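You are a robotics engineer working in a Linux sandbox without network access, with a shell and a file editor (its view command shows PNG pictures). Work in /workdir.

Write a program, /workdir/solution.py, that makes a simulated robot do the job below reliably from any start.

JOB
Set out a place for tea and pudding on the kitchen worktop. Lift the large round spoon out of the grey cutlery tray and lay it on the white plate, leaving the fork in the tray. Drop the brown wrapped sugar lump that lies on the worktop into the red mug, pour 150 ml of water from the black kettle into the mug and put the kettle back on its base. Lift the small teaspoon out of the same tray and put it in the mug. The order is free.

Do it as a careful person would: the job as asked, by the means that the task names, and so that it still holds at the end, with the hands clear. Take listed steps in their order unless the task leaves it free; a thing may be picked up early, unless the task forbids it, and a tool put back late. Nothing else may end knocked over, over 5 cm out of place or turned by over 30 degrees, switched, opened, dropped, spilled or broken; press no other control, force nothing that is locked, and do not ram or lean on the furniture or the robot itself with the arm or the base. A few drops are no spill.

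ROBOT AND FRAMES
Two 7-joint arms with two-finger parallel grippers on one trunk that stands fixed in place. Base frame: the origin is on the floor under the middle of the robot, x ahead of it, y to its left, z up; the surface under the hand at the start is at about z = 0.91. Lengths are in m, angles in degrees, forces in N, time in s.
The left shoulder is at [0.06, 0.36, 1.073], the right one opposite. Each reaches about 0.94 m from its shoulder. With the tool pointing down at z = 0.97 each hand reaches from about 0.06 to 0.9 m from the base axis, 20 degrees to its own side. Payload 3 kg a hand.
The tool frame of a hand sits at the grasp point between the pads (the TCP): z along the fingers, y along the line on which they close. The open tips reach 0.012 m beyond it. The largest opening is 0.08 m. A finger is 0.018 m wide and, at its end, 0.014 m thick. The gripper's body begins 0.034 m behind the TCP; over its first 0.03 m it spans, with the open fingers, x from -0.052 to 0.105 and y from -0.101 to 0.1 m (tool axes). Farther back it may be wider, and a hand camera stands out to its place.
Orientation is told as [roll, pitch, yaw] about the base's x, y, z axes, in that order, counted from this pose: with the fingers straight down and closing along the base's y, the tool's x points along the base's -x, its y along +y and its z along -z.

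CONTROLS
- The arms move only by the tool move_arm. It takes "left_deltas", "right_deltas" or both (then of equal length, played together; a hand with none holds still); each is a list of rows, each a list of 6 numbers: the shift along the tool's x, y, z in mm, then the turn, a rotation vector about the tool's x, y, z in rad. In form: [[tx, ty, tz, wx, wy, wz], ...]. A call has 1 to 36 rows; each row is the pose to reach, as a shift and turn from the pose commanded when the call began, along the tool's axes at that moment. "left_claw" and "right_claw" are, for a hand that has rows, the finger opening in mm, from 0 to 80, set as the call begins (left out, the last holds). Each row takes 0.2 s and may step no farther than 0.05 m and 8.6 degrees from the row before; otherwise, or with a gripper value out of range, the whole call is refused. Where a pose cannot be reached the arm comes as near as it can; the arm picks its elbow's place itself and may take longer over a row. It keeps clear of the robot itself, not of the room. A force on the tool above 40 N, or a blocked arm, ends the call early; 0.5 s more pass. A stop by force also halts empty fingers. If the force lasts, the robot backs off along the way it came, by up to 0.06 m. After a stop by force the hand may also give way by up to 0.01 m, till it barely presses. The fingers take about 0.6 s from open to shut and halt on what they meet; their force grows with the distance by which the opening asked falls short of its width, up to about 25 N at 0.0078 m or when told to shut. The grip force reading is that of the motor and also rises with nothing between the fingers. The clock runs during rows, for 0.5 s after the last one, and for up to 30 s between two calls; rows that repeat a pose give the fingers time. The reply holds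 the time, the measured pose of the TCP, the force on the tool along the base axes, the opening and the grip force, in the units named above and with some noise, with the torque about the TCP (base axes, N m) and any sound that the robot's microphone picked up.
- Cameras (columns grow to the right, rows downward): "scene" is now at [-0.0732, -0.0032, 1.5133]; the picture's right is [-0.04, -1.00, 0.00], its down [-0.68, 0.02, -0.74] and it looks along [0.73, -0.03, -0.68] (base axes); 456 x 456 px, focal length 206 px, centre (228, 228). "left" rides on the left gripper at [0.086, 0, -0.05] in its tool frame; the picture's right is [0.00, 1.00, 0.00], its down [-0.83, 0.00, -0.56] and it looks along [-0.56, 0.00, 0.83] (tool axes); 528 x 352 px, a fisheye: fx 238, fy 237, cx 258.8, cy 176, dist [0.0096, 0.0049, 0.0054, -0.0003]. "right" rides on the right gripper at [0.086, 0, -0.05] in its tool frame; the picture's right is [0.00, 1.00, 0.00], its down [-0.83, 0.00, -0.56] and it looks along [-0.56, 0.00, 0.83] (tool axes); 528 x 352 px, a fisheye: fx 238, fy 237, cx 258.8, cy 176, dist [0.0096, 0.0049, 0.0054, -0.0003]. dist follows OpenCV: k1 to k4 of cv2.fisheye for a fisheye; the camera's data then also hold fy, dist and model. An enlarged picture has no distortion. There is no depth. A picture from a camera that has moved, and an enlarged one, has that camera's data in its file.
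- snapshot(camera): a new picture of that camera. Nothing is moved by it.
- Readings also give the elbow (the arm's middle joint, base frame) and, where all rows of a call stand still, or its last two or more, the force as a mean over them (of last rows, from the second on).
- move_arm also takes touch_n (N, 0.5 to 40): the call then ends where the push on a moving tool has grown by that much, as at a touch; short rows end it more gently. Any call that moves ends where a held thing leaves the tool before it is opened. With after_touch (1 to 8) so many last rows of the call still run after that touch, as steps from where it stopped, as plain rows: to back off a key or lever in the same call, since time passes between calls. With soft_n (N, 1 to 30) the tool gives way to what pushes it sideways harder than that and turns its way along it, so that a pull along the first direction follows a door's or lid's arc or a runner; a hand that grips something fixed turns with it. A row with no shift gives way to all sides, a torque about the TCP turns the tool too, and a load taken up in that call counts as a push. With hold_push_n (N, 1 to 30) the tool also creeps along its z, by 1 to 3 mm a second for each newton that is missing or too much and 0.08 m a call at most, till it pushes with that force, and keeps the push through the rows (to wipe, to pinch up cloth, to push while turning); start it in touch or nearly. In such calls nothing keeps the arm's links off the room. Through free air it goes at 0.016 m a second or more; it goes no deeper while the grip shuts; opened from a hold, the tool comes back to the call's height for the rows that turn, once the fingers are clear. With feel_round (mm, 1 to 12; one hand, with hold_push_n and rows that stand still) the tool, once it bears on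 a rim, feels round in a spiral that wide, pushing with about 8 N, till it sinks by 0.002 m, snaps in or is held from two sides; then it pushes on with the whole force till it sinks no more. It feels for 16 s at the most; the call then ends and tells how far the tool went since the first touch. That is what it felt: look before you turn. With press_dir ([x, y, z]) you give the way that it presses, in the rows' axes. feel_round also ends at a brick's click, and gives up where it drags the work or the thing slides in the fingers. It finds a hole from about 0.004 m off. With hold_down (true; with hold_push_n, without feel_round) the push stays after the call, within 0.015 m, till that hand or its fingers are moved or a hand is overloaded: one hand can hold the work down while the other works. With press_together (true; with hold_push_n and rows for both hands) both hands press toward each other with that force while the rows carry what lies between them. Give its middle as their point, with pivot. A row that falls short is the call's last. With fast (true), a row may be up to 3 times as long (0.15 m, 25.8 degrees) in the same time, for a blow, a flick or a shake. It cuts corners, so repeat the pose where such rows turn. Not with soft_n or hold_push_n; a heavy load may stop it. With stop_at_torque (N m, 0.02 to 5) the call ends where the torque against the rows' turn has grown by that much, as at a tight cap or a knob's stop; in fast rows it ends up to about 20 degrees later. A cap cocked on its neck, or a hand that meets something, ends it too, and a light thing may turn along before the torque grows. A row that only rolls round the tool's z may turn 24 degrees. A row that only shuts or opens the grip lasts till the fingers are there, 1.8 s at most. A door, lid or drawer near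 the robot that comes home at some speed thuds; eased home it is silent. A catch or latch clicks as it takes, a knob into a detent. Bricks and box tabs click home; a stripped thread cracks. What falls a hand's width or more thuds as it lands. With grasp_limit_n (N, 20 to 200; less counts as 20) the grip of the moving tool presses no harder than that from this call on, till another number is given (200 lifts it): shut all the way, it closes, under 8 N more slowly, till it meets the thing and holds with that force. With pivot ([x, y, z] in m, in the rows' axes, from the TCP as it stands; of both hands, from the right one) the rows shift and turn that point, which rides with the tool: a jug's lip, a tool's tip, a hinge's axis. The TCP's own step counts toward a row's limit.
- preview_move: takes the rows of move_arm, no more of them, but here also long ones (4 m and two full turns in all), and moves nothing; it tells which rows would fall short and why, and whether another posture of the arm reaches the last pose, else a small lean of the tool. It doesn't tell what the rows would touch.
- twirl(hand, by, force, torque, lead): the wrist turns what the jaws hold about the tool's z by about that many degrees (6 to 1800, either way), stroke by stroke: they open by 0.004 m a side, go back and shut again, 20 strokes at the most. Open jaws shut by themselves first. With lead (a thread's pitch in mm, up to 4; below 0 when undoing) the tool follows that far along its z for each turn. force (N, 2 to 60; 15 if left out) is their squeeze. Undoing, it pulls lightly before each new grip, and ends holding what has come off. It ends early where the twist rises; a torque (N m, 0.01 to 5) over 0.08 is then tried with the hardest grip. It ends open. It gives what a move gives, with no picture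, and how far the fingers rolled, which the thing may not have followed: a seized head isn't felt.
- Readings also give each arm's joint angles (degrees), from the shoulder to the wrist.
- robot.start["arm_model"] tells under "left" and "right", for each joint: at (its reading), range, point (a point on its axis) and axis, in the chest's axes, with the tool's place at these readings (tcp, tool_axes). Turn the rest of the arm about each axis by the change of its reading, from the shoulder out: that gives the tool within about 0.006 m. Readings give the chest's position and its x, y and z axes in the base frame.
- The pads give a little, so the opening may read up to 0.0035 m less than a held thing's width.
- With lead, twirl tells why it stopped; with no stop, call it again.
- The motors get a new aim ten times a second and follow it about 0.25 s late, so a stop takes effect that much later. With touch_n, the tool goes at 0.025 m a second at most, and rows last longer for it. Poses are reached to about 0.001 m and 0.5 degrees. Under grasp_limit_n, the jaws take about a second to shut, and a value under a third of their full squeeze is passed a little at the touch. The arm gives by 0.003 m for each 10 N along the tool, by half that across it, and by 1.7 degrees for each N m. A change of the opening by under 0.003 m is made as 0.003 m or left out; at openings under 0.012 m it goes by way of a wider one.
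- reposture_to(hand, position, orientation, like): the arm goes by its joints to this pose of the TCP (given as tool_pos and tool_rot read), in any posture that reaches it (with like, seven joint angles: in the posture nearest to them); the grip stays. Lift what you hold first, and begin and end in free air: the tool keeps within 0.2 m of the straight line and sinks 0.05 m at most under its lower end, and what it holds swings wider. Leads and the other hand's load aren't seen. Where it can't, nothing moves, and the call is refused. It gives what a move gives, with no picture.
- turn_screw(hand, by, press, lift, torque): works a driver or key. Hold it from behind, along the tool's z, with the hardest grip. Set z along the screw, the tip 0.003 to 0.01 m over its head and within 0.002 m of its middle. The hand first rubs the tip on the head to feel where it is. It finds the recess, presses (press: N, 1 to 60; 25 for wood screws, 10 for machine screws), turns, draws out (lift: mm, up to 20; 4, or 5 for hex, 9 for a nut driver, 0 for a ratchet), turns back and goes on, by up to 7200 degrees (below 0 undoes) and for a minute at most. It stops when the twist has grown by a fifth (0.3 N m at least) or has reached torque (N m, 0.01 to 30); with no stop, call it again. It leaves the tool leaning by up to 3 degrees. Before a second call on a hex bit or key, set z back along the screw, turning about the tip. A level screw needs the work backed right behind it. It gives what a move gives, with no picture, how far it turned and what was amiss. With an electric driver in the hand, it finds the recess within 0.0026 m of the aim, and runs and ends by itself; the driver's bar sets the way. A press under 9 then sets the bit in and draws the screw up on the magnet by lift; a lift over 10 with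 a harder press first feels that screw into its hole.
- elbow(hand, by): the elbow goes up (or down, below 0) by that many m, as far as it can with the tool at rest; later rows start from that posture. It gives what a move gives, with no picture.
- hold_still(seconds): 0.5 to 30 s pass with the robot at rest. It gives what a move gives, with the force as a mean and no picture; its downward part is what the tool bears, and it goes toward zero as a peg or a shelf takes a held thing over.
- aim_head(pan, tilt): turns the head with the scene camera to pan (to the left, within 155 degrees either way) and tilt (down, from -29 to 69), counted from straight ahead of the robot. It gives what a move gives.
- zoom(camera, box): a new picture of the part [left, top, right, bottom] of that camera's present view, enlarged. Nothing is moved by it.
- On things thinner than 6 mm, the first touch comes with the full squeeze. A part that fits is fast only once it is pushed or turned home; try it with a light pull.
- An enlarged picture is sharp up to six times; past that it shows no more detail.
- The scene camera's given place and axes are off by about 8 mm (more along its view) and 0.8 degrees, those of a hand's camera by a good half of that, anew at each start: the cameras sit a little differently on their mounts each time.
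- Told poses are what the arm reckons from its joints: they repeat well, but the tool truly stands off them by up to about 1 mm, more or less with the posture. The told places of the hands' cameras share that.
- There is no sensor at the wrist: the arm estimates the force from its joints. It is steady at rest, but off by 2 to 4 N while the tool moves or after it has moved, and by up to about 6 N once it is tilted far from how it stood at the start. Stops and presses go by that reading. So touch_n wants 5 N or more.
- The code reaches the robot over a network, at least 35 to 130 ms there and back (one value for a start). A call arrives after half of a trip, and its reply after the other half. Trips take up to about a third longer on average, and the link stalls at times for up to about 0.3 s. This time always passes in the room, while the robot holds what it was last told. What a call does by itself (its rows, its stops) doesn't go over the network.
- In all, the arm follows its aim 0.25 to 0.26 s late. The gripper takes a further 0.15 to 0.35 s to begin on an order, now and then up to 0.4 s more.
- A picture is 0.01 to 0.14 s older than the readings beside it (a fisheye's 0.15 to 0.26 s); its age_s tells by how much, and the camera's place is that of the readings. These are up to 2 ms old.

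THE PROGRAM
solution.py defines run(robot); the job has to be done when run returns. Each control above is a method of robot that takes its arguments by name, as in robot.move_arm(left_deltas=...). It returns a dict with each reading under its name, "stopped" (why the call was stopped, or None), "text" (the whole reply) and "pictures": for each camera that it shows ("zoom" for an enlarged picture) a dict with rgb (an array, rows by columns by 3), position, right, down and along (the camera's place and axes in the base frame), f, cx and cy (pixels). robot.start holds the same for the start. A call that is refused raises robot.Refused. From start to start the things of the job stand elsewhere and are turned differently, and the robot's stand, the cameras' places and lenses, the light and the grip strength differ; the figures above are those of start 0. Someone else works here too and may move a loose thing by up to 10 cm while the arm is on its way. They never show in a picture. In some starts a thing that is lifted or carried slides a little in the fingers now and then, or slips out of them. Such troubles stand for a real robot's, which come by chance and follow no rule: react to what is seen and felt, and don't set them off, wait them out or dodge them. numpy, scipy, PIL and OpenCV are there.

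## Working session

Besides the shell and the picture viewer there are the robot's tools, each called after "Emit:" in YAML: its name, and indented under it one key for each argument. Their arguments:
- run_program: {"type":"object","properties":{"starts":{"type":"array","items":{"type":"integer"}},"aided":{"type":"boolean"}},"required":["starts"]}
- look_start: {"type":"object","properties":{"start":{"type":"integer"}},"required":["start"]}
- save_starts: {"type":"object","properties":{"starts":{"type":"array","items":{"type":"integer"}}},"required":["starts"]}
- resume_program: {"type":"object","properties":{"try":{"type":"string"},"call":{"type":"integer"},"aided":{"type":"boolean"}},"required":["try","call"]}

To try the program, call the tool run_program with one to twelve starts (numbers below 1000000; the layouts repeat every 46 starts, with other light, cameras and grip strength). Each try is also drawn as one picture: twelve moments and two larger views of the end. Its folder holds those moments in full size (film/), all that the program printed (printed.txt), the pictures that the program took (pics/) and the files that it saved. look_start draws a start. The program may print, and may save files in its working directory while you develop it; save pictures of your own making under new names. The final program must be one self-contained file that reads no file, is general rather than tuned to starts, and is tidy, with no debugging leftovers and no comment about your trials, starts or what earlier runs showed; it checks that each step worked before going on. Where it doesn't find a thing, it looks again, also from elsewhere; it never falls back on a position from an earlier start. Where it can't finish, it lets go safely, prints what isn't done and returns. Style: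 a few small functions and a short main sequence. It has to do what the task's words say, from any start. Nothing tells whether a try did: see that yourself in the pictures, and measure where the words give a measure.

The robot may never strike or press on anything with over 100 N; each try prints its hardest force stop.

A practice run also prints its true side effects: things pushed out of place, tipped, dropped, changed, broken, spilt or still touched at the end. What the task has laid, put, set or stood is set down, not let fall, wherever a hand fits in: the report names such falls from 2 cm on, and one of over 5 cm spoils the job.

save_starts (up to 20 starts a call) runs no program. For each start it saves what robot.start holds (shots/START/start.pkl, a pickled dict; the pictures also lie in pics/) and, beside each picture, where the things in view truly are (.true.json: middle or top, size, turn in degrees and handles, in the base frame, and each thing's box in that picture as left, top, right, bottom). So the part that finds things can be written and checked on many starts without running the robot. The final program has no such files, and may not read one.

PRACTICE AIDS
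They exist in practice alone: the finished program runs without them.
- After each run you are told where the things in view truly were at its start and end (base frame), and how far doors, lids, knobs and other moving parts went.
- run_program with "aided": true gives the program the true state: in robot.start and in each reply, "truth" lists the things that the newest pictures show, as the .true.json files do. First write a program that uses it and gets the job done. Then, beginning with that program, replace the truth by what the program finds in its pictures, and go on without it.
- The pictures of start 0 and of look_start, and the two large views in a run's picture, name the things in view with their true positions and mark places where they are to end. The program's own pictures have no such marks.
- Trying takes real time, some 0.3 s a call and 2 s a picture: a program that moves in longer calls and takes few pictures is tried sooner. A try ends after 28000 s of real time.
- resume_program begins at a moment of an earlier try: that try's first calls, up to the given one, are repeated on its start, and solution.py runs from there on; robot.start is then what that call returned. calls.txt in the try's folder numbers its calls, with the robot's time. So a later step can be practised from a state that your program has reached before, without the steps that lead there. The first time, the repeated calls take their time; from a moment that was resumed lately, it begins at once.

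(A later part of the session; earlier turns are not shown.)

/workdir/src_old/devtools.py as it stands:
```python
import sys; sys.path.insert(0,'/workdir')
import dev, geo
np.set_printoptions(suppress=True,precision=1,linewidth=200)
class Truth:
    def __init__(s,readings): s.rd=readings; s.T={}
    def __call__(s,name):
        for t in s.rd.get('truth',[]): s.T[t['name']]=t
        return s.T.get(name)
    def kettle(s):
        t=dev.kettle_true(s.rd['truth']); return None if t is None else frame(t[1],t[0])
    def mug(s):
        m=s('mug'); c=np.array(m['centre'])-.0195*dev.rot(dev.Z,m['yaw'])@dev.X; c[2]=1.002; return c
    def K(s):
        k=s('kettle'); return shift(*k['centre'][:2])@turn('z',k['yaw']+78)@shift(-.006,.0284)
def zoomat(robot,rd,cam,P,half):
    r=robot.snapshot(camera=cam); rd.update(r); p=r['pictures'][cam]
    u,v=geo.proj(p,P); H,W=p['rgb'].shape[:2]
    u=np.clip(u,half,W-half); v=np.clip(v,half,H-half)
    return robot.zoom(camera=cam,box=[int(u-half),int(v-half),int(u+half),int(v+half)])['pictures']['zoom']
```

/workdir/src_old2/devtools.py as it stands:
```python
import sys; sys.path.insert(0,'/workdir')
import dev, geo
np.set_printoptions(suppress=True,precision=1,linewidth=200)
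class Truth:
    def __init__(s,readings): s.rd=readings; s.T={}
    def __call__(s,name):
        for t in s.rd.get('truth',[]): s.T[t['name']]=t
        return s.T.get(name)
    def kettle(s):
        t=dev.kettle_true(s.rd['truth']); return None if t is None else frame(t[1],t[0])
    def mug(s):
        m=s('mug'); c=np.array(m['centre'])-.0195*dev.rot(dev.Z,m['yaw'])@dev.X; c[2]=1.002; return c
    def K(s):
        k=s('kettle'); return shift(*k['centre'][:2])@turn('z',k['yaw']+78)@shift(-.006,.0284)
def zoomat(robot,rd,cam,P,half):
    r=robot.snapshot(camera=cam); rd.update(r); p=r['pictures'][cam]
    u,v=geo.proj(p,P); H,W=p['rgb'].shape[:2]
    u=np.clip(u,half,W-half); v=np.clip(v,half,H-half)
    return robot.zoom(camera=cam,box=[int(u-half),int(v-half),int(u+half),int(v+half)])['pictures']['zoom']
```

```bash
cd /workdir && cat src/b_vision.py src/c_kitchen.py
```

```text
# ---------------------------------------------------------------- shapes: points with outward normals

def joined(*shapes):
    return tuple(np.concatenate(parts) for parts in zip(*shapes))


def moved(pose, shape):
    return place(pose, shape[0]), shape[1] @ pose[:3, :3].T


def edge(a, b, normal, count=8):
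    share = (np.arange(count)[:, None] + 0.5) / count
    return np.array(a) + np.subtract(b, a) * share, np.tile(np.array(normal, float), (count, 1))


def ring(radius, z, side=1):
    normals = turn('z', np.arange(0, 360, 8))[:, :3, 0]
    return normals * radius + (0, 0, z), normals * side


def oblong(x, y, z):
    sides = joined(edge((x, -y, z), (x, y, z), (1, 0, 0)), edge((-x, y, z), (x, y, z), (0, 1, 0)))
    return joined(sides, moved(turn('z', 180), sides))


def curve(knots, spacing=2.5):
    """A smooth line through (x, z) knots given in mm, with its outside on the right."""
    way = np.cumsum(np.linalg.norm(np.diff(knots, axis=0, prepend=knots[:1]), axis=1))
    line, steps = PchipInterpolator(way, knots), np.arange(0, way[-1], spacing)
    (x, z), (dx, dz) = line(steps).T / 1000, line(steps, 1).T
    return np.stack([x, 0 * x, z], -1), np.stack([dz, 0 * x, -dx], -1) / np.hypot(dx, dz)[:, None]


def lathe(x, profile):
    outline = curve(profile)
    return joined(*[moved(shift(x / 1000) @ pose, outline) for pose in turn('z', np.arange(0, 360, 4))])


def tube(radius, knots):
    line, across = curve(knots)
    normals = [np.cos(angle) * across + (0, np.sin(angle), 0) for angle in np.radians(np.arange(0, 360, 4))]
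    return joined(*[(line + radius / 1000 * normal, normal) for normal in normals])


def spoon_outline(end, neck, tip, width):
    """A spoon that lies along x, from the places (m) of its handle's end, its neck and its tip and its bowl's half width."""
    around = turn('z', np.arange(-150, 151, 12))[:, :3, 0]
    radii = np.array([(tip - neck) / 2, width, 1])
    normals = around / radii
    bowl = around * radii + ((tip + neck) / 2, 0, 0), normals / np.linalg.norm(normals, axis=1)[:, None]
    sides = [edge((end, side * 0.0056, 0), (neck, side * 0.0037, 0), (0, side, 0), 10) for side in (-1, 1)]
    return moved(shift(z=0.004), joined(bowl, *sides, edge((end, -0.004, 0), (end, 0.004, 0), (-1, 0, 0), 6)))


KETTLE = joined(
    lathe(0, [(74.3, 20), (71.9, 75), (68.5, 136), (61, 166), (52.3, 189), (41.4, 203.4)]),
    lathe(0, [(40.7, 205.8), (42.7, 207.8), (40, 210.3), (30, 212.9), (17, 215.2), (0, 217.9)]),
    lathe(-10, [(4.9, 219), (4.9, 223.9), (10.2, 227.7), (11.9, 231.2), (8, 235.4), (0, 236.2)]),
    tube(10.8, [(52, 193.7), (80, 193), (98.3, 187), (109.8, 173), (112, 156), (117.7, 90), (114.7, 66.5), (102, 52), (80, 40)]))

# How a thing looks: the feature that is higher inside its outline than outside, the shape, whether that is a
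# solid's surface or a fixed outline, how far (m) to both sides it is read, and the least score that counts as seen.
Model = namedtuple('Model', 'feature shape solid depth least')
MODELS = {
    'pads': Model('dark', joined(*[edge((0.009, side * 0.048, -0.0052), end, normal) for side in (-1, 1) for end, normal in (
        ((0.009, side * 0.048, 0.011), (0, side, 0)), ((-0.009, side * 0.048, -0.0052), (0, 0, -1)))]), False, 0.002, 0.6),
    'room': Model('dark', joined(edge((0, 0.01, TOP), (0, 0.75, TOP), (1, 0, 0), 40),
                                 edge((-0.58, 0, TOP), (-0.02, 0, TOP), (0, -1, 0), 40),
                                 edge((-0.61, 0.01, TOP - 0.03), (-0.61, 0.9, TOP - 0.03), (-1, 0, -1), 20)), False, 0.008, 0.2),
    'tray': Model('light', oblong(0.115, 0.1075, 0.03), False, 0.008, 0.3),
    'plate': Model('light', ring(0.094, 0.021), False, 0.006, 0.45),
    'mug body': Model('red', lathe(0, [(30, 0), (39, 4), (39, 50), (39, 90)]), True, 0.012, 0.3),
    'mug': Model('red', joined(ring(0.0355, 0.09, -1), ring(0.039, 0.09), *[
        edge((0.047, side * 0.006, 0.07), (0.075, side * 0.006, 0.06), (0, side, 0)) for side in (-1, 1)]), False, 0.003, 0.3),
    'sugar': Model('brown', oblong(0.017, 0.011, 0.009), False, 0.005, 0.3),
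    'spoon': Model('colour', spoon_outline(-0.094, 0.035, 0.096, 0.0185), False, 0.003, 0.4),
    'teaspoon': Model('colour', spoon_outline(-0.0635, 0.025, 0.067, 0.0125), False, 0.003, 0.4),
    'kettle': Model('colour', KETTLE, True, 0.002, 0.3),
    'kettle body': Model('dark', KETTLE, True, 0.006, 0.3),
}


# ---------------------------------------------------------------- pictures

class Picture:
    """A picture with its camera, and the colour features that tell the things apart."""

    def __init__(self, data, correction=np.eye(4)):
        axes = Rotation.from_matrix(np.transpose([data['right'], data['down'], data['along']])).as_matrix()
        self.camera = frame(axes, data['position']) @ correction
        self.focus, self.centre = np.array([data['f'], data.get('fy', data['f'])]), np.array([data['cx'], data['cy']])
        self.dist = data['dist'] if data.get('model') == 'fisheye' else None
        self.rgb = cv2.GaussianBlur(np.float32(data['rgb']), (0, 0), 0.7)
        r, g, b = np.moveaxis(self.rgb + 12, -1, 0)
        brown = np.minimum.reduce([r - 1.2 * b, 2 * (r - 1.1 * g), 2 * (g - 0.5 * r)])
        self.features = {'light': 2 * np.log(g), 'dark': -3 * np.log(g), 'green': np.clip((g - b - 15) / 25, 0, 3) * np.clip(8 * (g - r) / g, 0, 1),
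                         'red': np.clip(6 * (r - 1.4 * g) / r, 0, 2), 'brown': np.clip(10 * brown / r, 0, 2),
                         'colour': np.stack([3 * np.log(g), 12 * np.log(r / b), 12 * np.log(g / b)], -1)}

    def project(self, points):
        local = (points - spot(self.camera)) @ self.camera[:3, :3]
        aside = np.linalg.norm(local[..., :2], axis=-1, keepdims=True) + 1e-9
        angle = np.arctan2(aside, local[..., 2:])
        radius = np.tan(np.minimum(angle, 1.5)) if self.dist is None else angle * np.polyval([*self.dist[::-1], 1], angle ** 2)
        return self.centre + self.focus * local[..., :2] / aside * radius

    def sample(self, image, points):
        """The image's values at a table of points of the room; NaN out of view."""
        return cv2.remap(image, np.float32(self.project(points)), None, cv2.INTER_LINEAR, borderValue=(np.nan,) * 4)

    def outline(self, model, pose):
        """A model's outline; for a solid, the points at which the camera's rays graze it."""
        points, normals = model.shape
        if not model.solid:
            return points, normals
        rays = points - spot(inv(pose) @ self.camera)
        away = np.linalg.norm(rays, axis=1)
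        grazing = np.flatnonzero(np.abs((rays * normals).sum(1)) < 0.035 * away)
        pixels = self.project(place(pose, points[grazing]))
        kept = grazing[np.unique(pixels // (np.ptp(pixels, axis=0).max() / 90), axis=0, return_index=True)[1]]
        return points[kept], normals[kept] * away[kept, None] * 1000 / self.focus[0]

    def contrast(self, feature, outline, poses, depth):
        """For each pose of an outline, how clearly (up to 1) the feature drops across it."""
        points, normals = outline
        offsets = np.array([1, 0.4, 0.15])[:, None, None] * depth * normals
        inner, outer = (self.sample(self.features[feature], place(poses, (points + side * offsets).reshape(-1, 3))) for side in (-1, 1))
        step = inner - outer if inner.ndim == 2 else np.linalg.norm(inner - outer, axis=-1)
        return np.nan_to_num(step / (0.7 + np.abs(step))).mean(1)


def varied(values):
    """Poses from rows of a shift along x, y, z (m) and turns about z, y, x (degrees)."""
    return frame(Rotation.from_euler('ZYX', values[:, 3:], degrees=True).as_matrix(), values[:, :3])


def fit(pictures, name, pose, reach, about=np.eye(4), depth=None, first=600):
    """The pose within reach (as for varied, about a point of the model) at which a model matches best, and its score."""
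    model, reach = MODELS[name], np.pad(np.array(reach, float), (0, 6 - len(reach)))
    outlines = [picture.outline(model, pose) for picture in pictures]

    def score(values):
        poses = pose @ about @ varied(values) @ inv(about)
        return np.mean([picture.contrast(model.feature, outline, poses, depth or model.depth)
                        for picture, outline in zip(pictures, outlines)], 0)

    values, merit = search(score, -reach, reach, 150, 22, first)
    return pose @ about @ varied(values[None])[0] @ inv(about), merit


def fit_turned(pictures, name, pose, reach, depth):
    """As fit, for a solid that may be turned any way about its upright."""
    return max((fit(pictures, name, pose @ turn('z', angle), (reach, reach, 0, 15), depth=depth, first=200)
                for angle in range(0, 360, 30)), key=lambda found: found[1])


def scan(picture, name, pose, reach, step):
    """Tries a flat outline at every step within reach (x, y) of a pose and at every turn, on a view from above.
    Gives the pose whose outline runs best along the picture's edges, and a score that is 1 at best."""
    model = MODELS[name]
    points, normals = model.shape
    margin = int(np.linalg.norm(points[:, :2], axis=1).max() / step) + 2
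    nx, ny = (int(side / step) for side in reach)
    x, y = np.mgrid[-nx - margin:nx + margin + 1, -ny - margin:ny + margin + 1] * step
    plan = picture.sample(picture.features[model.feature], place(pose, np.stack([x, y, 0 * x + np.median(points[:, 2])], -1)))
    slope = sum(unit * ndimage.gaussian_filter(np.atleast_3d(plan), (1, 1, 0), order) for unit, order in ((1, (1, 0, 0)), (1j, (0, 1, 0))))
    power = plan.ndim - 1                        # the slopes of a colour are squared, since their sign tells nothing
    field = np.nan_to_num((-slope) ** power).sum(-1)
    field = np.complex64(field / (np.abs(field) + 0.1 ** power))
    found = []
    for angle in np.linspace(0, 360, 4 * margin, endpoint=False):
        spots, across = moved(turn('z', angle), model.shape)
        cells, weights = np.int32(np.round(spots[:, :2] / step)) + margin, np.complex64((across @ (1, -1j, 0)) ** power)
        scores = sum(field[i:i + 2 * nx + 1, j:j + 2 * ny + 1] * weight for (i, j), weight in zip(cells, weights)).real / len(cells)
        i, j = np.unravel_index(scores.argmax(), scores.shape)
        found.append((scores[i, j], (i - nx) * step, (j - ny) * step, angle))
    merit, x, y, angle = max(found)
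    return pose @ shift(x, y) @ turn('z', angle), merit


def correction(data, name, pose, reach):
    """How a camera truly sits on its mount, from where it shows a model whose pose is known."""
    picture = Picture(data)
    seen, _ = fit([picture], name, pose, reach, about=inv(pose) @ picture.camera, first=4000)
    return inv(picture.camera) @ pose @ inv(seen) @ picture.camera


# ---------------------------------------------------------------- the kitchen as the robot knows it

CAMERA = shift(0.086, 0, -0.05) @ turn('y', -34)         # a hand's camera in the tool frame, looking along z
SEAT = 0.926                                             # height of the kettle's underside on its base
LEVELS = {'kettle': [SEAT], 'spoon': [0.913, 0.921, 0.929], 'teaspoon': [0.913, 0.921, 0.929]}


def apart(a, b):
    return np.linalg.norm((spot(a) - spot(b))[..., :2], axis=-1)


def viewing(point, heading, lean, spin, away):
    """The tool's pose at which its camera looks at a point."""
    return shift(*point) @ tool(heading, lean, spin) @ shift(z=-away) @ inv(CAMERA)


class Kitchen:
    """Keeps the poses of the room and the things up to date from pictures, and picks the arm for a move."""

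    def __init__(self, robot):
        self.robot, self.readings, self.poses = robot, dict(robot.start), {'head': np.eye(4)}
        left, right = self.arms = [Arm(robot, hand, self.poses, self.readings) for hand in ('left', 'right')]
        left.other, right.other = right, left
        first = robot.start['pictures']
        self.corrections = {arm.hand: correction(first[arm.hand], 'pads', arm.pose, (0.012, 0.012, 0.014, 1.5)) for arm in self.arms}
        hands = [Picture(first[hand], fix) for hand, fix in self.corrections.items()]
        room, _ = fit([Picture(first['scene'])], 'room', shift(1), (0.4, 0.8, 0, 70), depth=0.066, first=20000)
        room, _ = fit(hands, 'room', room, (0.07, 0.07, 0, 4), depth=0.03)
        self.poses['room'], _ = fit(hands, 'room', room, (0.015, 0.015, 0, 1.5))
        for arm in self.arms:
            arm.clear_out()
        self.corrections['scene'] = correction(self.snapshot('scene'), 'room', self.poses['room'], (0.015, 0.015, 0.025, 2, 2, 2))

    def snapshot(self, camera):
        self.readings.update(self.robot.hold_still(seconds=0.5))
        return self.robot.snapshot(camera=camera)['pictures'][camera]

    def photo(self, camera, points=None):
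        """A picture taken at rest; with points, enlarged to the part that shows them."""
        picture = Picture(self.snapshot(camera), self.corrections[camera])
        if points is None:
            return picture
        pixels, size = picture.project(points), picture.rgb.shape[1::-1]
        box = np.clip([pixels.min(0) - 8, pixels.max(0) + 8], [(0, 0), (30, 30)], [np.subtract(size, 30), size])
        return Picture(self.robot.zoom(camera=camera, box=box.ravel().astype(int).tolist())['pictures']['zoom'], self.corrections[camera])

    def survey(self):
        """Parks the arms and finds the things roughly, with the head. A closer measure is kept as long as it agrees."""
        for arm in self.arms:
            arm.park()
        room = self.poses['room']
        picture = self.photo('scene', place(room, [(x, y, z) for x in (-0.61, 0) for y in (0, 0.85) for z in (TOP, TOP + 0.2)]))
        for name in ('plate', 'tray', 'sugar', 'mug body', 'kettle'):
            thing, middle = name.split()[0], room @ shift(-0.3, 0.45, LEVELS.get(name, [TOP])[0])
            if MODELS[name].solid:
                pose, _ = fit([picture], name, middle, (0.3, 0.45), depth=0.025, first=6000)
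                pose, score = fit_turned([picture], name, pose, 0.02, 0.008)
            else:
                pose, score = scan(picture, name, middle, (0.3, 0.45), 0.003)
            if score > MODELS[name].least and (thing not in self.poses or apart(pose, self.poses[thing]) > 0.025):
                self.poses[thing] = pose

    def sees(self, picture, name, near=None, reach=0.13):
        """Measures a thing in a close picture, near a point or its last place. Tells whether it is there."""
        x, y, _ = spot(self.poses[name]) if near is None else near
        pose, score = max((scan(picture, name, shift(x, y, z), (reach, reach), 0.0015) for z in LEVELS.get(name, [TOP])), key=lambda found: found[1])
        if score > MODELS[name].least:
            self.poses[name], _ = fit([picture], name, pose, (0.003, 0.003, 0.006 * (name in LEVELS), 5))
        return score > MODELS[name].least

    def choose(self, path, bounds, **options):
        """Plans a family of paths for both arms. Gives the better one's merit, values, first posture and arm."""
        return max(((*arm.plan(path, bounds, **options), arm) for arm in self.arms), key=lambda plan: plan[0])

    def view(self, point, headings=(-180, 180), leans=(0, 30), aways=(0.2, 0.26), wish=0):
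        """Brings a hand's camera before a point, looking as nearly along the wished heading as it can. Gives its picture."""
        ahead = heading_of(self.poses['room'])

        def path(heading, lean, spin, away):
            return Path([viewing(point, ahead + heading, lean, spin, away)], lean / 500 + np.abs(heading - wish) * (wish != 0) / 200)

        merit, _, q, arm = self.choose(path, [headings, leans, (-180, 180), aways], effort=0.6)
        if merit < 0:
            raise Failed('no hand can get a view')
        arm.travel(q)
        return self.photo(arm.hand)

    def find(self, name, hint=None):
        """Looks closely at where a thing (or the one that hints at it) was last seen, then all over the worktop."""
        known = [spot(self.poses[thing]) for thing in (name, hint) if thing in self.poses]
        sweep = place(self.poses['room'], [(x, y, TOP) for x in (-0.49, -0.3) for y in (0.14, 0.38, 0.62)])
        for point in [*known, *sweep]:
            try:
                if self.sees(self.view(point + (0, 0, 0.07 * (name == 'mug'))), name, point, 0.15):
                    return
            except Failed:
                continue
        raise Failed(f'the {name} is nowhere to be seen')
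```

```bash
cd /workdir && cat src/d_job.py src/e_kettle.py src/f_main.py src/devtools.py
```

```text
# ---------------------------------------------------------------- taking and bringing

RIM = 0.092                                              # height of the mug
BOW = [(-0.12, 0.12), (-0.12, 0.12), (0, 0.06)]          # how far a carry may stray from the straight line


def hop(start, goal, rise, bow):
    """Poses that rise straight from the start and lead on to the goal along a bowed line."""
    return [shift(*np.multiply(bow, np.sin(np.pi * share))) @ blend(shift(z=rise) @ start, goal, share) for share in np.linspace(0, 1, 8)]


def on_tips(lean):
    """The tool's pose over a point that its fingertips just touch."""
    return shift(z=0.0114 * np.cos(np.radians(lean)) + 0.009 * np.abs(np.sin(np.radians(lean)))) @ tool(0, lean)


# How to handle a thing. grasp(*values) gives the tool's pose in the thing's frame and a cost; delivery(start, grasp, *values)
# gives the way to a stop with a view of the target, and the rest of the way. Each has the bounds of its values.
Handling = namedtuple('Handling', 'name target opening widths hull grasp grasp_bounds delivery delivery_bounds')


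def carrying(how, start, grasp, values):
    way, rest = how.delivery(start, grasp, *values)
    hull = place(inv(grasp), how.hull)
    loads = {0: np.concatenate([hull, np.broadcast_to(fingers(0), hull.shape[:-2] + (6, 3))], -2), len(way): fingers(0)}
    return Path(way + rest + [rest[-1] @ shift(z=-0.1)], 0, loads)


def stays(kitchen, picture, name):
    """Measures a thing anew, and tells whether it is about where it was."""
    before = kitchen.poses[name]
    if not kitchen.sees(picture, name):
        raise Failed(f'the {name} is gone')
    return apart(before, kitchen.poses[name]) < 0.012


def take(kitchen, how):
    """Grips a thing in a way that lets the same arm deliver it. Gives that arm and the tool's pose in the thing's frame."""
    def path(*values):
        grasp, cost = how.grasp(*values[:len(how.grasp_bounds)])
        start = kitchen.poses[how.name] @ grasp
        onward = carrying(how, start, grasp, values[len(how.grasp_bounds):])
        loads = {0: fingers(how.opening), **{stop + 3: load for stop, load in onward.loads.items()}}
        return Path([start @ shift(z=-0.1), start @ shift(z=-0.035), start] + onward.poses, cost, loads)

    for _ in range(4):
        merit, values, q, arm = kitchen.choose(path, how.grasp_bounds + how.delivery_bounds, but=[how.name], effort=2)
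        if merit < 0:
            raise Failed(f'no arm can handle the {how.name}')
        arm.travel(q)
        arm.grip(how.opening)
        there = stays(kitchen, kitchen.photo(arm.hand), how.name)
        hover, near = path(*values).poses[:2]
        if there and np.linalg.norm(rotvec(hover, arm.pose)) < 0.25:
            arm.go(hover, near, step=0.015)
            if not stays(kitchen, kitchen.photo(arm.hand), how.name):
                arm.go(hover, step=0.015)
                continue
            arm.touch(path(*values).poses[2])
            width = arm.grip(0)
            if not how.widths[0] < width < how.widths[1]:
                raise Failed(f'the fingers missed the {how.name}')
            return arm, inv(kitchen.poses[how.name]) @ arm.pose
    raise Failed(f'the {how.name} keeps moving')


def bring(kitchen, how, arm, grasp):
    """Carries the held thing until the target is seen where the plan expects it. Gives the rest of the way."""
    for _ in range(4):
        merit, values, _ = arm.plan(lambda *values: carrying(how, arm.pose, grasp, values), how.delivery_bounds, onward=True, but=[how.name])
        if merit < 0:
            raise Failed(f'the {how.name} has no free way')
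        arm.go(*how.delivery(arm.pose, grasp, *values)[0], step=0.02)
        if how.target is None or stays(kitchen, kitchen.photo(arm.hand), how.target):
            return how.delivery(arm.pose, grasp, *values)[1]
    raise Failed(f'the {how.target} keeps moving')


def release(arm, opening, back=0.1):
    arm.grip(opening)
    arm.go(arm.pose @ shift(z=-back), step=0.012)


# ---------------------------------------------------------------- sugar and spoons

def drop_sugar(kitchen):
    def grasp(heading, lean, ahead):
        askew = (heading + 45) % 90 - 45
        pose = turn('z', heading) @ shift(ahead, 0, 0.001) @ on_tips(lean)
        return pose, (askew / 70) ** 2 + (lean / 80) ** 2 + 12 * np.abs(ahead)

    def delivery(start, grasp, heading, lean, *bow):
        over = shift(*spot(kitchen.poses['mug'])) @ shift(z=RIM + 0.022) @ tool(heading, lean)
        return hop(start, over @ shift(z=-0.06), 0.03, bow), [over]

    how = Handling('sugar', 'mug', 60, (0.008, 0.042), np.array([(0, 0, 0.008)]),
                   grasp, [(-180, 180), (-32, 32), (-0.016, 0.016)], delivery, [(-180, 180), (-20, 10)] + BOW)
    kitchen.find('mug')
    kitchen.find('sugar')
    arm, held = take(kitchen, how)
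    arm.go(*bring(kitchen, how, arm, held), step=0.015)
    release(arm, 45)
    del kitchen.poses['sugar']
    kitchen.view(spot(kitchen.poses['mug']), leans=(0, 15))


def lay_spoon(kitchen):
    def grasp(lean, flip):
        return shift(0.015, 0, -0.006) @ on_tips(lean) @ turn('z', 180 * (flip > 0)) , (lean / 40) ** 2

    def delivery(start, grasp, heading, *bow):
        laid = shift(*spot(kitchen.poses['plate'])) @ turn('z', heading) @ shift(-0.02, 0, 0.016) @ turn('y', 4) @ grasp
        return hop(start, shift(z=0.04) @ laid, 0.045, bow), [shift(z=0.016) @ laid]

    how = Handling('spoon', 'plate', 36, (0.002, 0.016), np.array([(x, 0, 0.006) for x in np.linspace(-0.094, 0.096, 9)]),
                   grasp, [(-10, 10), (-1, 1)], delivery, [(-180, 180)] + BOW)
    kitchen.find('plate')
    kitchen.find('spoon', 'tray')
    arm, held = take(kitchen, how)
    arm.go(*bring(kitchen, how, arm, held), step=0.01)
    arm.touch(shift(z=-0.02) @ arm.pose)
    release(arm, 36)
    picture = kitchen.photo(arm.hand)
    if not (kitchen.sees(picture, 'plate') and kitchen.sees(picture, 'spoon', spot(kitchen.poses['plate']))
            and apart(kitchen.poses['spoon'], kitchen.poses['plate']) < 0.04):
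        raise Failed('the spoon does not lie on the plate')


def stand_teaspoon(kitchen):
    def grasp(lean):
        return shift(-0.042, 0, -0.006) @ on_tips(lean) @ turn('z', 180), -lean / 200

    def delivery(start, grasp, heading, pitch, *bow):
        def tip_at(ahead, height, pitch):
            return shift(*spot(kitchen.poses['mug'])) @ turn('z', heading) @ shift(ahead, 0, height) @ turn('y', pitch) @ shift(-0.067) @ grasp
        return (hop(start, tip_at(0.075, RIM + 0.05, 15), 0.045, bow),
                [tip_at(0.03, RIM + 0.03, 45), tip_at(0.005, RIM + 0.02, pitch), tip_at(0.01, 0.06, pitch), tip_at(0.015, 0.022, pitch)])

    how = Handling('teaspoon', 'mug', 28, (0.002, 0.016), np.array([(x, 0, 0.006) for x in np.linspace(-0.063, 0.067, 7)]),
                   grasp, [(0, 25)], delivery, [(-180, 180), (70, 85)] + BOW)
    kitchen.find('mug')
    kitchen.find('teaspoon', 'tray')
    arm, held = take(kitchen, how)
    arm.go(*bring(kitchen, how, arm, held), step=0.012, swing=4)
    kitchen.photo(arm.hand)
    arm.touch(shift(z=-0.012) @ arm.pose)
    release(arm, 28)
    kitchen.photo(arm.hand)
    kitchen.find('mug')


# ---------------------------------------------------------------- the mug

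def move_mug(kitchen, goal):
    """Pinches the mug by its rim and carries it, just clear of the worktop, to a pose."""
    def grasp(azimuth, lean, flip):
        pose = turn('z', azimuth) @ shift(0.037, 0, RIM - 0.008) @ tool(90 * np.sign(flip), lean)
        return pose, (lean / 80) ** 2

    def delivery(start, grasp, *bow):
        return hop(start, shift(z=0.006) @ goal @ grasp, 0.006, [*bow, 0 * bow[0]]), [goal @ grasp]

    hull = np.concatenate([ring(0.03, 0.012)[0][::5], [(0.072, 0, 0.03)]])
    how = Handling('mug', None, 30, (0.001, 0.012), hull, grasp, [(45, 315), (-40, 40), (-1, 1)], delivery, BOW[:2])
    kitchen.find('mug')
    arm, held = take(kitchen, how)
    arm.touch(shift(z=-0.002) @ bring(kitchen, how, arm, held)[0])
    release(arm, 30)
    if not kitchen.sees(kitchen.photo(arm.hand), 'mug', spot(goal)) or apart(kitchen.poses['mug'], goal) > 0.02:
        raise Failed('the mug is not where it was put')


def handy_place(kitchen):
    """A free place for the mug near the front of the worktop, between the two arms."""
    room = kitchen.poses['room']
    x, y = np.mgrid[-0.55:-0.38:0.005, 0.1:0.4:0.005].reshape(2, -1)
    places = frame(kitchen.poses['mug'][:3, :3], spot(room @ shift(x, y, TOP)))
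    free = distance(kitchen.poses, place(places, [(0, 0, 0.01), (0.04, 0, 0.01)]), ['room worktop', 'mug']).min(1)
    return places[np.argmax(5 * np.minimum(free, 0.07) - np.hypot(x + 0.5, y - 0.3))]


# ---------------------------------------------------------------- the kettle

LIP = np.array([-0.06, 0, 0.196])                # where the water leaves; the kettle's x points to its handle
HULL = np.concatenate([ring(radius, z)[0][::5] for radius, z in ((0.076, 0), (0.074, 0.075), (0.071, 0.15), (0.052, 0.208))]
                      + [[(-0.009, 0, 0.242), (0.056, -0.098, 0.022)]])
VOLUME = 150                                     # ml


def pinch(lean, aside, dip, flip):
    """The tool's pose on the upper bend of the handle."""
    bend = shift(0.079, 0, 0.16) @ tool(180, lean) @ shift(z=-0.033)
    return bend @ turn('x', aside) @ turn('y', dip) @ turn('z', 180 * (flip > 0)) @ shift(z=-0.003)


def cage(aside, height=0.124, lean=87):
    """The tool's pose with the fingers shut round the handle's bar."""
    return shift(0.1165, 0, height) @ tool(180 - aside, lean, 180) @ shift(z=0.021)


def pouring(mug, heading, tilt, aside=0):
    """The kettle's pose with its lip over the mug, or to the side of that."""
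    back, up = np.interp(tilt, [45, 70], [0.06, 0.015]), np.interp(tilt, [45, 70, 85], [0.13, 0.06, 0.035])
    return shift(*spot(mug)) @ turn('z', heading) @ shift(back, aside, RIM + up) @ turn('y', -tilt) @ shift(*-LIP)


def swing(stand, over, bow):
    """The kettle's poses from above its stand to a tilted pose; it tilts late."""
    raised = shift(z=0.05) @ stand
    start, end = (spot(pose @ shift(*LIP)) for pose in (raised, over))
    change = wrap(heading_of(over) - heading_of(stand))
    return [frame(np.eye(3), start + (end - start) * share + np.stack(bow, -1) * np.sin(np.pi * share))
            @ turn('z', heading_of(stand) + change * share) @ turn('y', -45 * share ** 2) @ shift(*-LIP) for share in np.linspace(0, 1, 10)]


def pour_path(poses, stand, aside, heading, side, *bow):
    """The tool's whole way from the kettle's handle to a full pour."""
    hanging, tipped = cage(aside, 0.15, 91), cage(aside, 0.145, 83)
    way = [stand @ cage(aside) @ shift(z=-0.07), stand @ cage(aside)]
    way += [pose @ hanging for pose in swing(stand, pouring(poses['mug'], heading, 45), bow)]
    way += [pouring(poses['mug'], heading, tilt, 0.07 * np.sign(side) * out) @ tipped
            for tilt, out in ((57, 1), (70, 0), (80, 1), (90, 0), (103, 0), (95, 1))]
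    return Path(way, 0, {0: fingers(60), 2: place(inv(hanging), HULL)})


POUR_BOUNDS = [(-37, 37), (0, 240), (-1, 1), (-0.15, 0.05), (-0.1, 0.1), (0, 0.06)]


def azimuth(poses):
    """Where the handle points, counted from the back wall round by the front."""
    return (heading_of(poses['kettle']) - heading_of(poses['room'])) % 360


def on_base(poses, azimuth):
    return shift(*spot(poses['base'])) @ turn('z', heading_of(poses['room']) + azimuth)


def find_kettle(kitchen):
    """Measures the standing kettle from two sides."""
    pose = kitchen.poses['kettle']
    pictures = [kitchen.view(spot(pose) + (0, 0, 0.13), sorted((0, 2 * wish)), (65, 85), (0.25, 0.32), wish) for wish in (-35, 35)]
    pose, _ = fit_turned(pictures, 'kettle', frame(turn('z', heading_of(pose))[:3, :3], (*spot(pose)[:2], SEAT)), 0.04, 0.012)
    pose, _ = fit(pictures, 'kettle', pose, (0.008, 0.008, 0.008, 6), depth=0.006)
    pose, score = fit(pictures, 'kettle', pose, (0.003, 0.003, 0.004, 3))
    if score < MODELS['kettle'].least:
        raise Failed('the kettle is not seen')
    kitchen.poses['kettle'] = pose


def stroke(kitchen, by):
    """Pinches the handle and turns the kettle on its base by up to that much, centring it on the way."""
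    poses = kitchen.poses

    def path(part, *values):
        goal = on_base(poses, azimuth(poses) + part)
        turning = [blend(poses['kettle'], goal, share) @ pinch(*values) for share in np.linspace(0, 1, 9)]
        return Path([turning[0] @ shift(z=-0.06), *turning, turning[-1] @ shift(z=-0.05)],
                    np.abs(by - part) / 300 + (values[1] / 150) ** 2 + (values[2] / 100) ** 2, {0: fingers(48)})

    bounds = [sorted((np.clip(by, -15, 15), np.clip(by, -110, 110))), (15, 75), (-65, 65), (-25, 25), (-1, 1)]
    merit, values, q, arm = kitchen.choose(path, bounds, but=['kettle handle'], effort=2)
    if merit < 0:
        raise Failed('no arm can turn the kettle')
    _, start, *turning, away = path(*values).poses
    arm.travel(q)
    arm.grip(48)
    kitchen.photo(arm.hand)
    arm.go(start, step=0.008, touch_n=12)
    if not 0.015 < arm.grip(0) < 0.035:
        raise Failed('the fingers missed the handle')
    arm.go(*turning, step=0.008, swing=4)
    poses['kettle'] = on_base(poses, azimuth(poses) + values[0])
    release(arm, 48, 0.05)


def in_hand(arm, picture, grasp):
    """The tool's pose in the frame of the kettle, which slides and rocks in the fingers."""
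    pose, bar = arm.pose @ inv(grasp), shift(0.1165, 0, 0.145)
    for reach, depth in (((0.005, 0.005, 0.03, 8, 8, 8), 0.012), ((0.003, 0.003, 0.008, 4, 4, 4), 0.005), ((0.002, 0.002, 0.003, 2, 2, 2), 0.002)):
        pose, score = fit([picture], 'kettle', pose, reach, bar, depth)
    return inv(pose) @ arm.pose


def lift_kettle(kitchen):
    """Turns the handle to where an arm can lift the kettle and pour, and lifts it. Gives the arm, its grasp and the plan's values."""
    poses = kitchen.poses
    merit, values, *_ = kitchen.choose(lambda turned, *values: pour_path(poses, on_base(poses, turned), *values),
                                       [(90, 300)] + POUR_BOUNDS, but=['kettle'], effort=3)
    if merit < 0:
        raise Failed('no arm can pour')
    while abs(values[0] - azimuth(poses)) > 5:
        stroke(kitchen, values[0] - azimuth(poses))
    find_kettle(kitchen)
    merit, values, q, arm = kitchen.choose(lambda *values: pour_path(poses, poses['kettle'], *values), POUR_BOUNDS, but=['kettle'], effort=2)
    if merit < 0:
        raise Failed('no arm can lift the kettle')
    arm.travel(q)
    arm.grip(60)
    kitchen.photo(arm.hand)
    arm.go(poses['kettle'] @ cage(values[0]), step=0.008, touch_n=12)
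    arm.grip(0)
    arm.go(shift(z=0.07) @ arm.pose, step=0.005)
    return arm, in_hand(arm, kitchen.photo(arm.hand), cage(values[0], 0.148, 91)), values


def water(picture, mug):
    return None


def pour(kitchen, arm, grasp, heading, side, *bow):
    """Tilts in small steps, feels the kettle grow lighter, and reads the mug's level in between. Gives the last grasp."""
    poses = kitchen.poses

    def aim(tilt, aside=0):
        arm.go(pouring(poses['mug'], heading, tilt, aside) @ grasp, step=0.01, swing=3, rest=1)

    def weight(seconds):
        arm.note(kitchen.robot.hold_still(seconds=seconds))
        return -arm.read('mean force')[2]

    def gauge(tilt):
        aim(tilt)
        aim(tilt, 0.07 * np.sign(side))
        if not kitchen.sees(kitchen.photo(arm.hand), 'mug'):
            raise Failed('the mug is gone')
        picture = kitchen.photo(arm.hand, place(poses['mug'], ring(0.045, RIM)[0]))
        aim(tilt)
        return water(picture, fit([picture], 'mug', poses['mug'], (0.002, 0.002, 0.002))[0])

    arm.go(*[pose @ grasp for pose in swing(on_base(poses, azimuth(poses)), pouring(poses['mug'], heading, 45), bow)[1:]], step=0.02, swing=3)
    grasp = in_hand(arm, kitchen.photo(arm.hand), grasp)
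    gauge(52)
    tilt, volume = 54, 0
    while volume < VOLUME - 5:
        felt = 0
        while felt < (VOLUME - volume) * 0.3:
            tilt += np.clip((VOLUME - volume - 2 * felt) / 60, 0.4, 2.5)
            if tilt > 112:
                raise Failed('the kettle is empty')
            aim(tilt)
            before = weight(0.5)
            weight(3)
            lost = (before - weight(0.5)) * 102
            felt += lost * (lost > 3)
            seen = in_hand(arm, kitchen.photo(arm.hand), grasp)
            log('tilt', tilt, 'lost', lost)
            if np.abs(place(inv(seen) @ grasp, [LIP]) - LIP).max() > 0.004 or np.degrees(np.linalg.norm(rotvec(seen, grasp))) > 2:
                grasp = seen
                log('new grasp')
        volume += felt / 0.75
        log('GAUGE', volume, gauge(tilt - 8))
        tilt -= 1
    aim(45)
    return in_hand(arm, kitchen.photo(arm.hand), grasp)


def set_kettle_down(kitchen, arm, grasp, heading):
    poses = kitchen.poses
    over = arm.pose @ inv(grasp)

    def path(turned, *bow):
        way = swing(on_base(poses, azimuth(poses) + turned), over, bow)[::-1]
        down = shift(z=-0.075) @ way[-1] @ grasp
        return Path([pose @ grasp for pose in way] + [down, down @ shift(z=-0.07)], np.abs(turned) / 1000, {0: place(inv(grasp), HULL), 10: fingers(60)})

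    merit, values, _ = arm.plan(path, [(-30, 30)] + POUR_BOUNDS[3:], onward=True, but=['kettle'])
    arm.go(*path(*values).poses[:10], step=0.02, swing=3)
    poses['kettle'] = on_base(poses, azimuth(poses) + values[0])
    for height in (0.03, 0.015):
        grasp = in_hand(arm, kitchen.photo(arm.hand), grasp)
        arm.go(shift(z=height) @ poses['kettle'] @ grasp, step=0.005, swing=2)
    kitchen.photo(arm.hand)
    arm.go(shift(z=-0.015) @ poses['kettle'] @ grasp, step=0.003)
    release(arm, 60, 0.07)


def pour_water(kitchen):
    find_kettle(kitchen)
    kitchen.poses['base'] = kitchen.poses['kettle']
    kitchen.find('mug')
    arm, grasp, (_, heading, *values) = lift_kettle(kitchen)
    grasp = pour(kitchen, arm, grasp, heading, *values)
    set_kettle_down(kitchen, arm, grasp, heading)
    find_kettle(kitchen)


# ---------------------------------------------------------------- the job

def let_go(kitchen):
    """Puts what a hand holds back the way it came, and gets the hands clear."""
    for arm in kitchen.arms:
        if not arm.parked:
            if 0.001 < arm.read('width') < 0.04 and arm.trail:
                arm.move(*arm.trail[::-1], step=0.01, touch_n=10)
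            arm.grip(np.clip(1000 * arm.read('width') + 20, 30, 80))
            arm.move(arm.pose @ shift(z=-0.05), step=0.01, touch_n=10)


def attempt(kitchen, step, *arguments):
    """Runs a step from a fresh survey, again if it fails. Tells whether it worked."""
    for _ in range(3):
        try:
            kitchen.survey()
            step(kitchen, *arguments)
            return True
        except Failed as trouble:
            print(f'{step.__name__}: {trouble}')
            let_go(kitchen)
    print(f'not done: {step.__name__}')
    return False


def run(robot):
    kitchen = Kitchen(robot)
    attempt(kitchen, Kitchen.find, 'mug')
    home = kitchen.poses['mug']
    handy = handy_place(kitchen)
    if apart(home, handy) > 0.04:
        attempt(kitchen, move_mug, handy)
    for step in STEPS:
        attempt(kitchen, step)
    if apart(home, handy) > 0.04:
        attempt(kitchen, move_mug, home)
    for arm in kitchen.arms:
        arm.park()


# ================================================================ DEV ONLY
import sys, time, pickle; sys.path.insert(0,'/workdir')
import dev, geo
np.set_printoptions(suppress=True,precision=1,linewidth=220)
DEV={'T':{},'k':None,'n':0,'t0':time.time()}
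def log(*a):
    k=DEV['k']; print('[%d %.0f %.0f]'%(DEV['n'],k.readings['t'] if k else 0,time.time()-DEV['t0']),*[round(float(x),3) if isinstance(x,(float,np.floating)) else x for x in a],file=LOG,flush=True)
LOG=open('log.txt','w'); CHEAT=False
_print=print
def print(*a,**o):
    if 'file' not in o: log('PRINT',*a)
    _print(*a,**o)
class Spy:
    def __init__(s,r): s.r=r; s.start=r.start; s.Refused=r.Refused; s.up(r.start)
    def up(s,r):
        if r.get('truth'):
            DEV['last']=r['truth']
            for t in r['truth']:
                old=DEV['T'].get(t['name'])
                if 'centre' in t: DEV['T'][t['name']]=t
                if old and 'centre' in t and 'centre' in old and t['name'] in ('mug','side plate','spoon tray','kettle base','fork','spoon','teaspoon','wrapped sugar lump') and np.linalg.norm(np.subtract(old['centre'],t['centre']))>.004:
                    w=[(r.get(h+'_width',1),np.linalg.norm(np.subtract(r.get(h+'_tool_pos',[9]*3),t['centre']))) for h in ('left','right')]
                    if not any(a<.025 and b<.1 for a,b in w): log('MOVED',t['name'],old['centre'],t['centre'],old.get('yaw'),t.get('yaw'),'tool at',min(b for a,b in w))
            kk=dev.kettle_true(r['truth'])
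            if kk is not None: DEV['kettle']=frame(kk[1],kk[0])
    def __getattr__(s,n):
        def f(**a):
            DEV['n']+=1
            try: r=getattr(s.r,n)(**a)
            except s.r.Refused as e: log('REFUSED',n,e,a if n!='move_arm' else ''); raise
            s.up(r)
            if r.get('stopped') and 'touch_n' not in a: log('STOP',n,r['stopped'][:150])
            if n in ('reposture_to','move_arm') and hasattr(DEV['k'],'arms') and 'room' in DEV['k'].poses:
                h=a.get('hand') or ('left' if 'left_deltas' in a else 'right'); A=DEV['k'].arms[h=='right']; q=np.array(r[h+'_joint angles'])
                if n=='reposture_to': want=np.array(a['like'])
                else:
                    want=A.q
                    for d in a[h+'_deltas']: want=A.solve(A.pose@frame(Rotation.from_rotvec(d[3:]).as_matrix(),np.array(d[:3])/1000),want,3)[0]
                gap=A.clearance(q,A.load,['kettle','mug'])[0]
                if np.linalg.norm(A.balls(q)-A.balls(want),axis=1).max()>.03 or gap<0.003 or (r.get('stopped') and 'touch_n' not in a): log('DEVIATES',n,h,'from',A.q,'want',want,'got',q,'gap',gap)
            for l in r.get('text','').split('\n'):
                if 'sound' in l.lower() or 'short' in l: log('TEXT',l[:200])
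            return r
        return f
def true_pose(name):
    T=DEV['T']; name=name.split()[0]
    if name=='kettle' and T.get(name,{}).get('tilt',0)>1: return DEV.get('kettle')
    t=T.get({'sugar':'wrapped sugar lump','plate':'side plate','tray':'spoon tray'}.get(name,name))
    if t is None: return None
    p=shift(*t['centre'][:2],t['foot_top_z'][0])@turn('z',t['yaw'])
    return p@shift(-.0195) if name=='mug' else p@shift(-.029) if name=='kettle' else p@turn('z',-90) if name=='tray' else p
def off(name,pose):
    g=true_pose(name)
    if g is None: return ''
    d=inv(g)@pose; return 'err %s rot %s'%(spot(d)*1000,np.degrees(rotvec(np.eye(4),d)))
def wrap_(owner,name,after):
    old=owner[name] if isinstance(owner,dict) else getattr(owner,name)
    def f(*a,**o):
        t=time.time(); r=old(*a,**o); after(r,time.time()-t,*a,**o); return r
    f.__name__=name
    if isinstance(owner,dict): owner[name]=f
    else: setattr(owner,name,f)
G=globals()
_init=Kitchen.__init__
def init(k,robot): DEV['k']=k; k.readings={'t':0}; _init(k,Spy(robot))
Kitchen.__init__=init
_scan=scan
def scan(*a): r=_scan(*a); DEV['scan']=DEV.get('scan',[])+[round(float(r[1]),2)]; return r
_fit=fit
def fit(*a,**o): r=_fit(*a,**o); DEV['fit']=round(float(r[1]),2); return r
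_P=Picture.__init__
def P_init(s,data,correction=np.eye(4)): _P(s,data,correction); s.raw=({a:b for a,b in data.items()},correction)
Picture.__init__=P_init
def dump(pic,what,**more):
    k=DEV['k']; T={n:true_pose(n) for n in ('mug','sugar','plate','tray','spoon','teaspoon','fork','kettle')}
    pickle.dump(dict(raw=pic.raw,what=what,true=T,seen=[t['name'] for t in DEV.get('last',[])],poses=dict(k.poses),tools={a.hand:a.pose for a in k.arms},**more),open('d%03d_%s.pkl'%(DEV['n'],what),'wb'))
wrap_(Kitchen,'photo',lambda r,t,k,c,*a:dump(r,sys._getframe(2).f_code.co_name,camera=c))
_sees=Kitchen.sees
def sees(k,p,n,*a,**o):
    r=_sees(k,p,n,*a,**o); log('sees',n,r,DEV.pop('scan',None),off(n,k.poses[n]) if r else '')
    if CHEAT and true_pose(n) is not None: k.poses[n]=true_pose(n); return True
    return r
Kitchen.sees=sees
wrap_(Kitchen,'survey',lambda r,t,k:log('survey',DEV.pop('scan',None),*[n+' '+(off(n,k.poses[n])[4:].split(' rot')[0] if n in k.poses else 'NONE') for n in ('plate','tray','sugar','mug','kettle')]))
def cheat(r,t,k):
    for n in ('plate','tray','sugar','mug','kettle'):
        if CHEAT and true_pose(n) is not None: k.poses[n]=true_pose(n)
wrap_(Kitchen,'survey',cheat)
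wrap_(Kitchen,'choose',lambda r,t,k,path,*a,**o:(r[0]<1.3 or sys._getframe(2).f_code.co_name!='view') and log('choose',sys._getframe(2).f_code.co_name,r[3].hand,r[0],r[1].round(2).tolist(),'%.0fs'%t))
wrap_(Arm,'grip',lambda r,t,a,o:o or log('grip',a.hand,r))
wrap_(Arm,'touch',lambda r,t,a,p:log('touch',r,'short by',(spot(a.pose)-spot(p))*1000,'z',spot(a.pose)[2]))
wrap_(G,'find_kettle',lambda r,t,k:log('kettle',DEV['fit'],off('kettle',k.poses['kettle']),'z',spot(k.poses['kettle'])[2],'base',DEV['T'].get('kettle base',{}).get('centre'),'true',spot(DEV.get('kettle',np.eye(4)))*1000))
def _ih(r,t,arm,p,g):
    k=DEV.get('kettle'); s=''
    if k is not None: s='true tilt %s'%np.degrees([np.arctan2(k[2,0],k[2,2]),np.arcsin(k[2,1])])
    log('in hand',DEV['fit'],'tcp',spot(r)*1000,'dir',np.degrees([np.arctan2(r[1,2],-r[0,2]),np.arcsin(r[2,2]),np.arcsin(r[2,1])]),off('kettle',arm.pose@inv(r)),s)
wrap_(G,'in_hand',_ih)
for _n in ('drop_sugar','lay_spoon','stand_teaspoon','move_mug','pour_water'):
    wrap_(G,_n,lambda r,t,*a,_n=_n:log('=== DONE',_n,'real %.0fs'%t))
```

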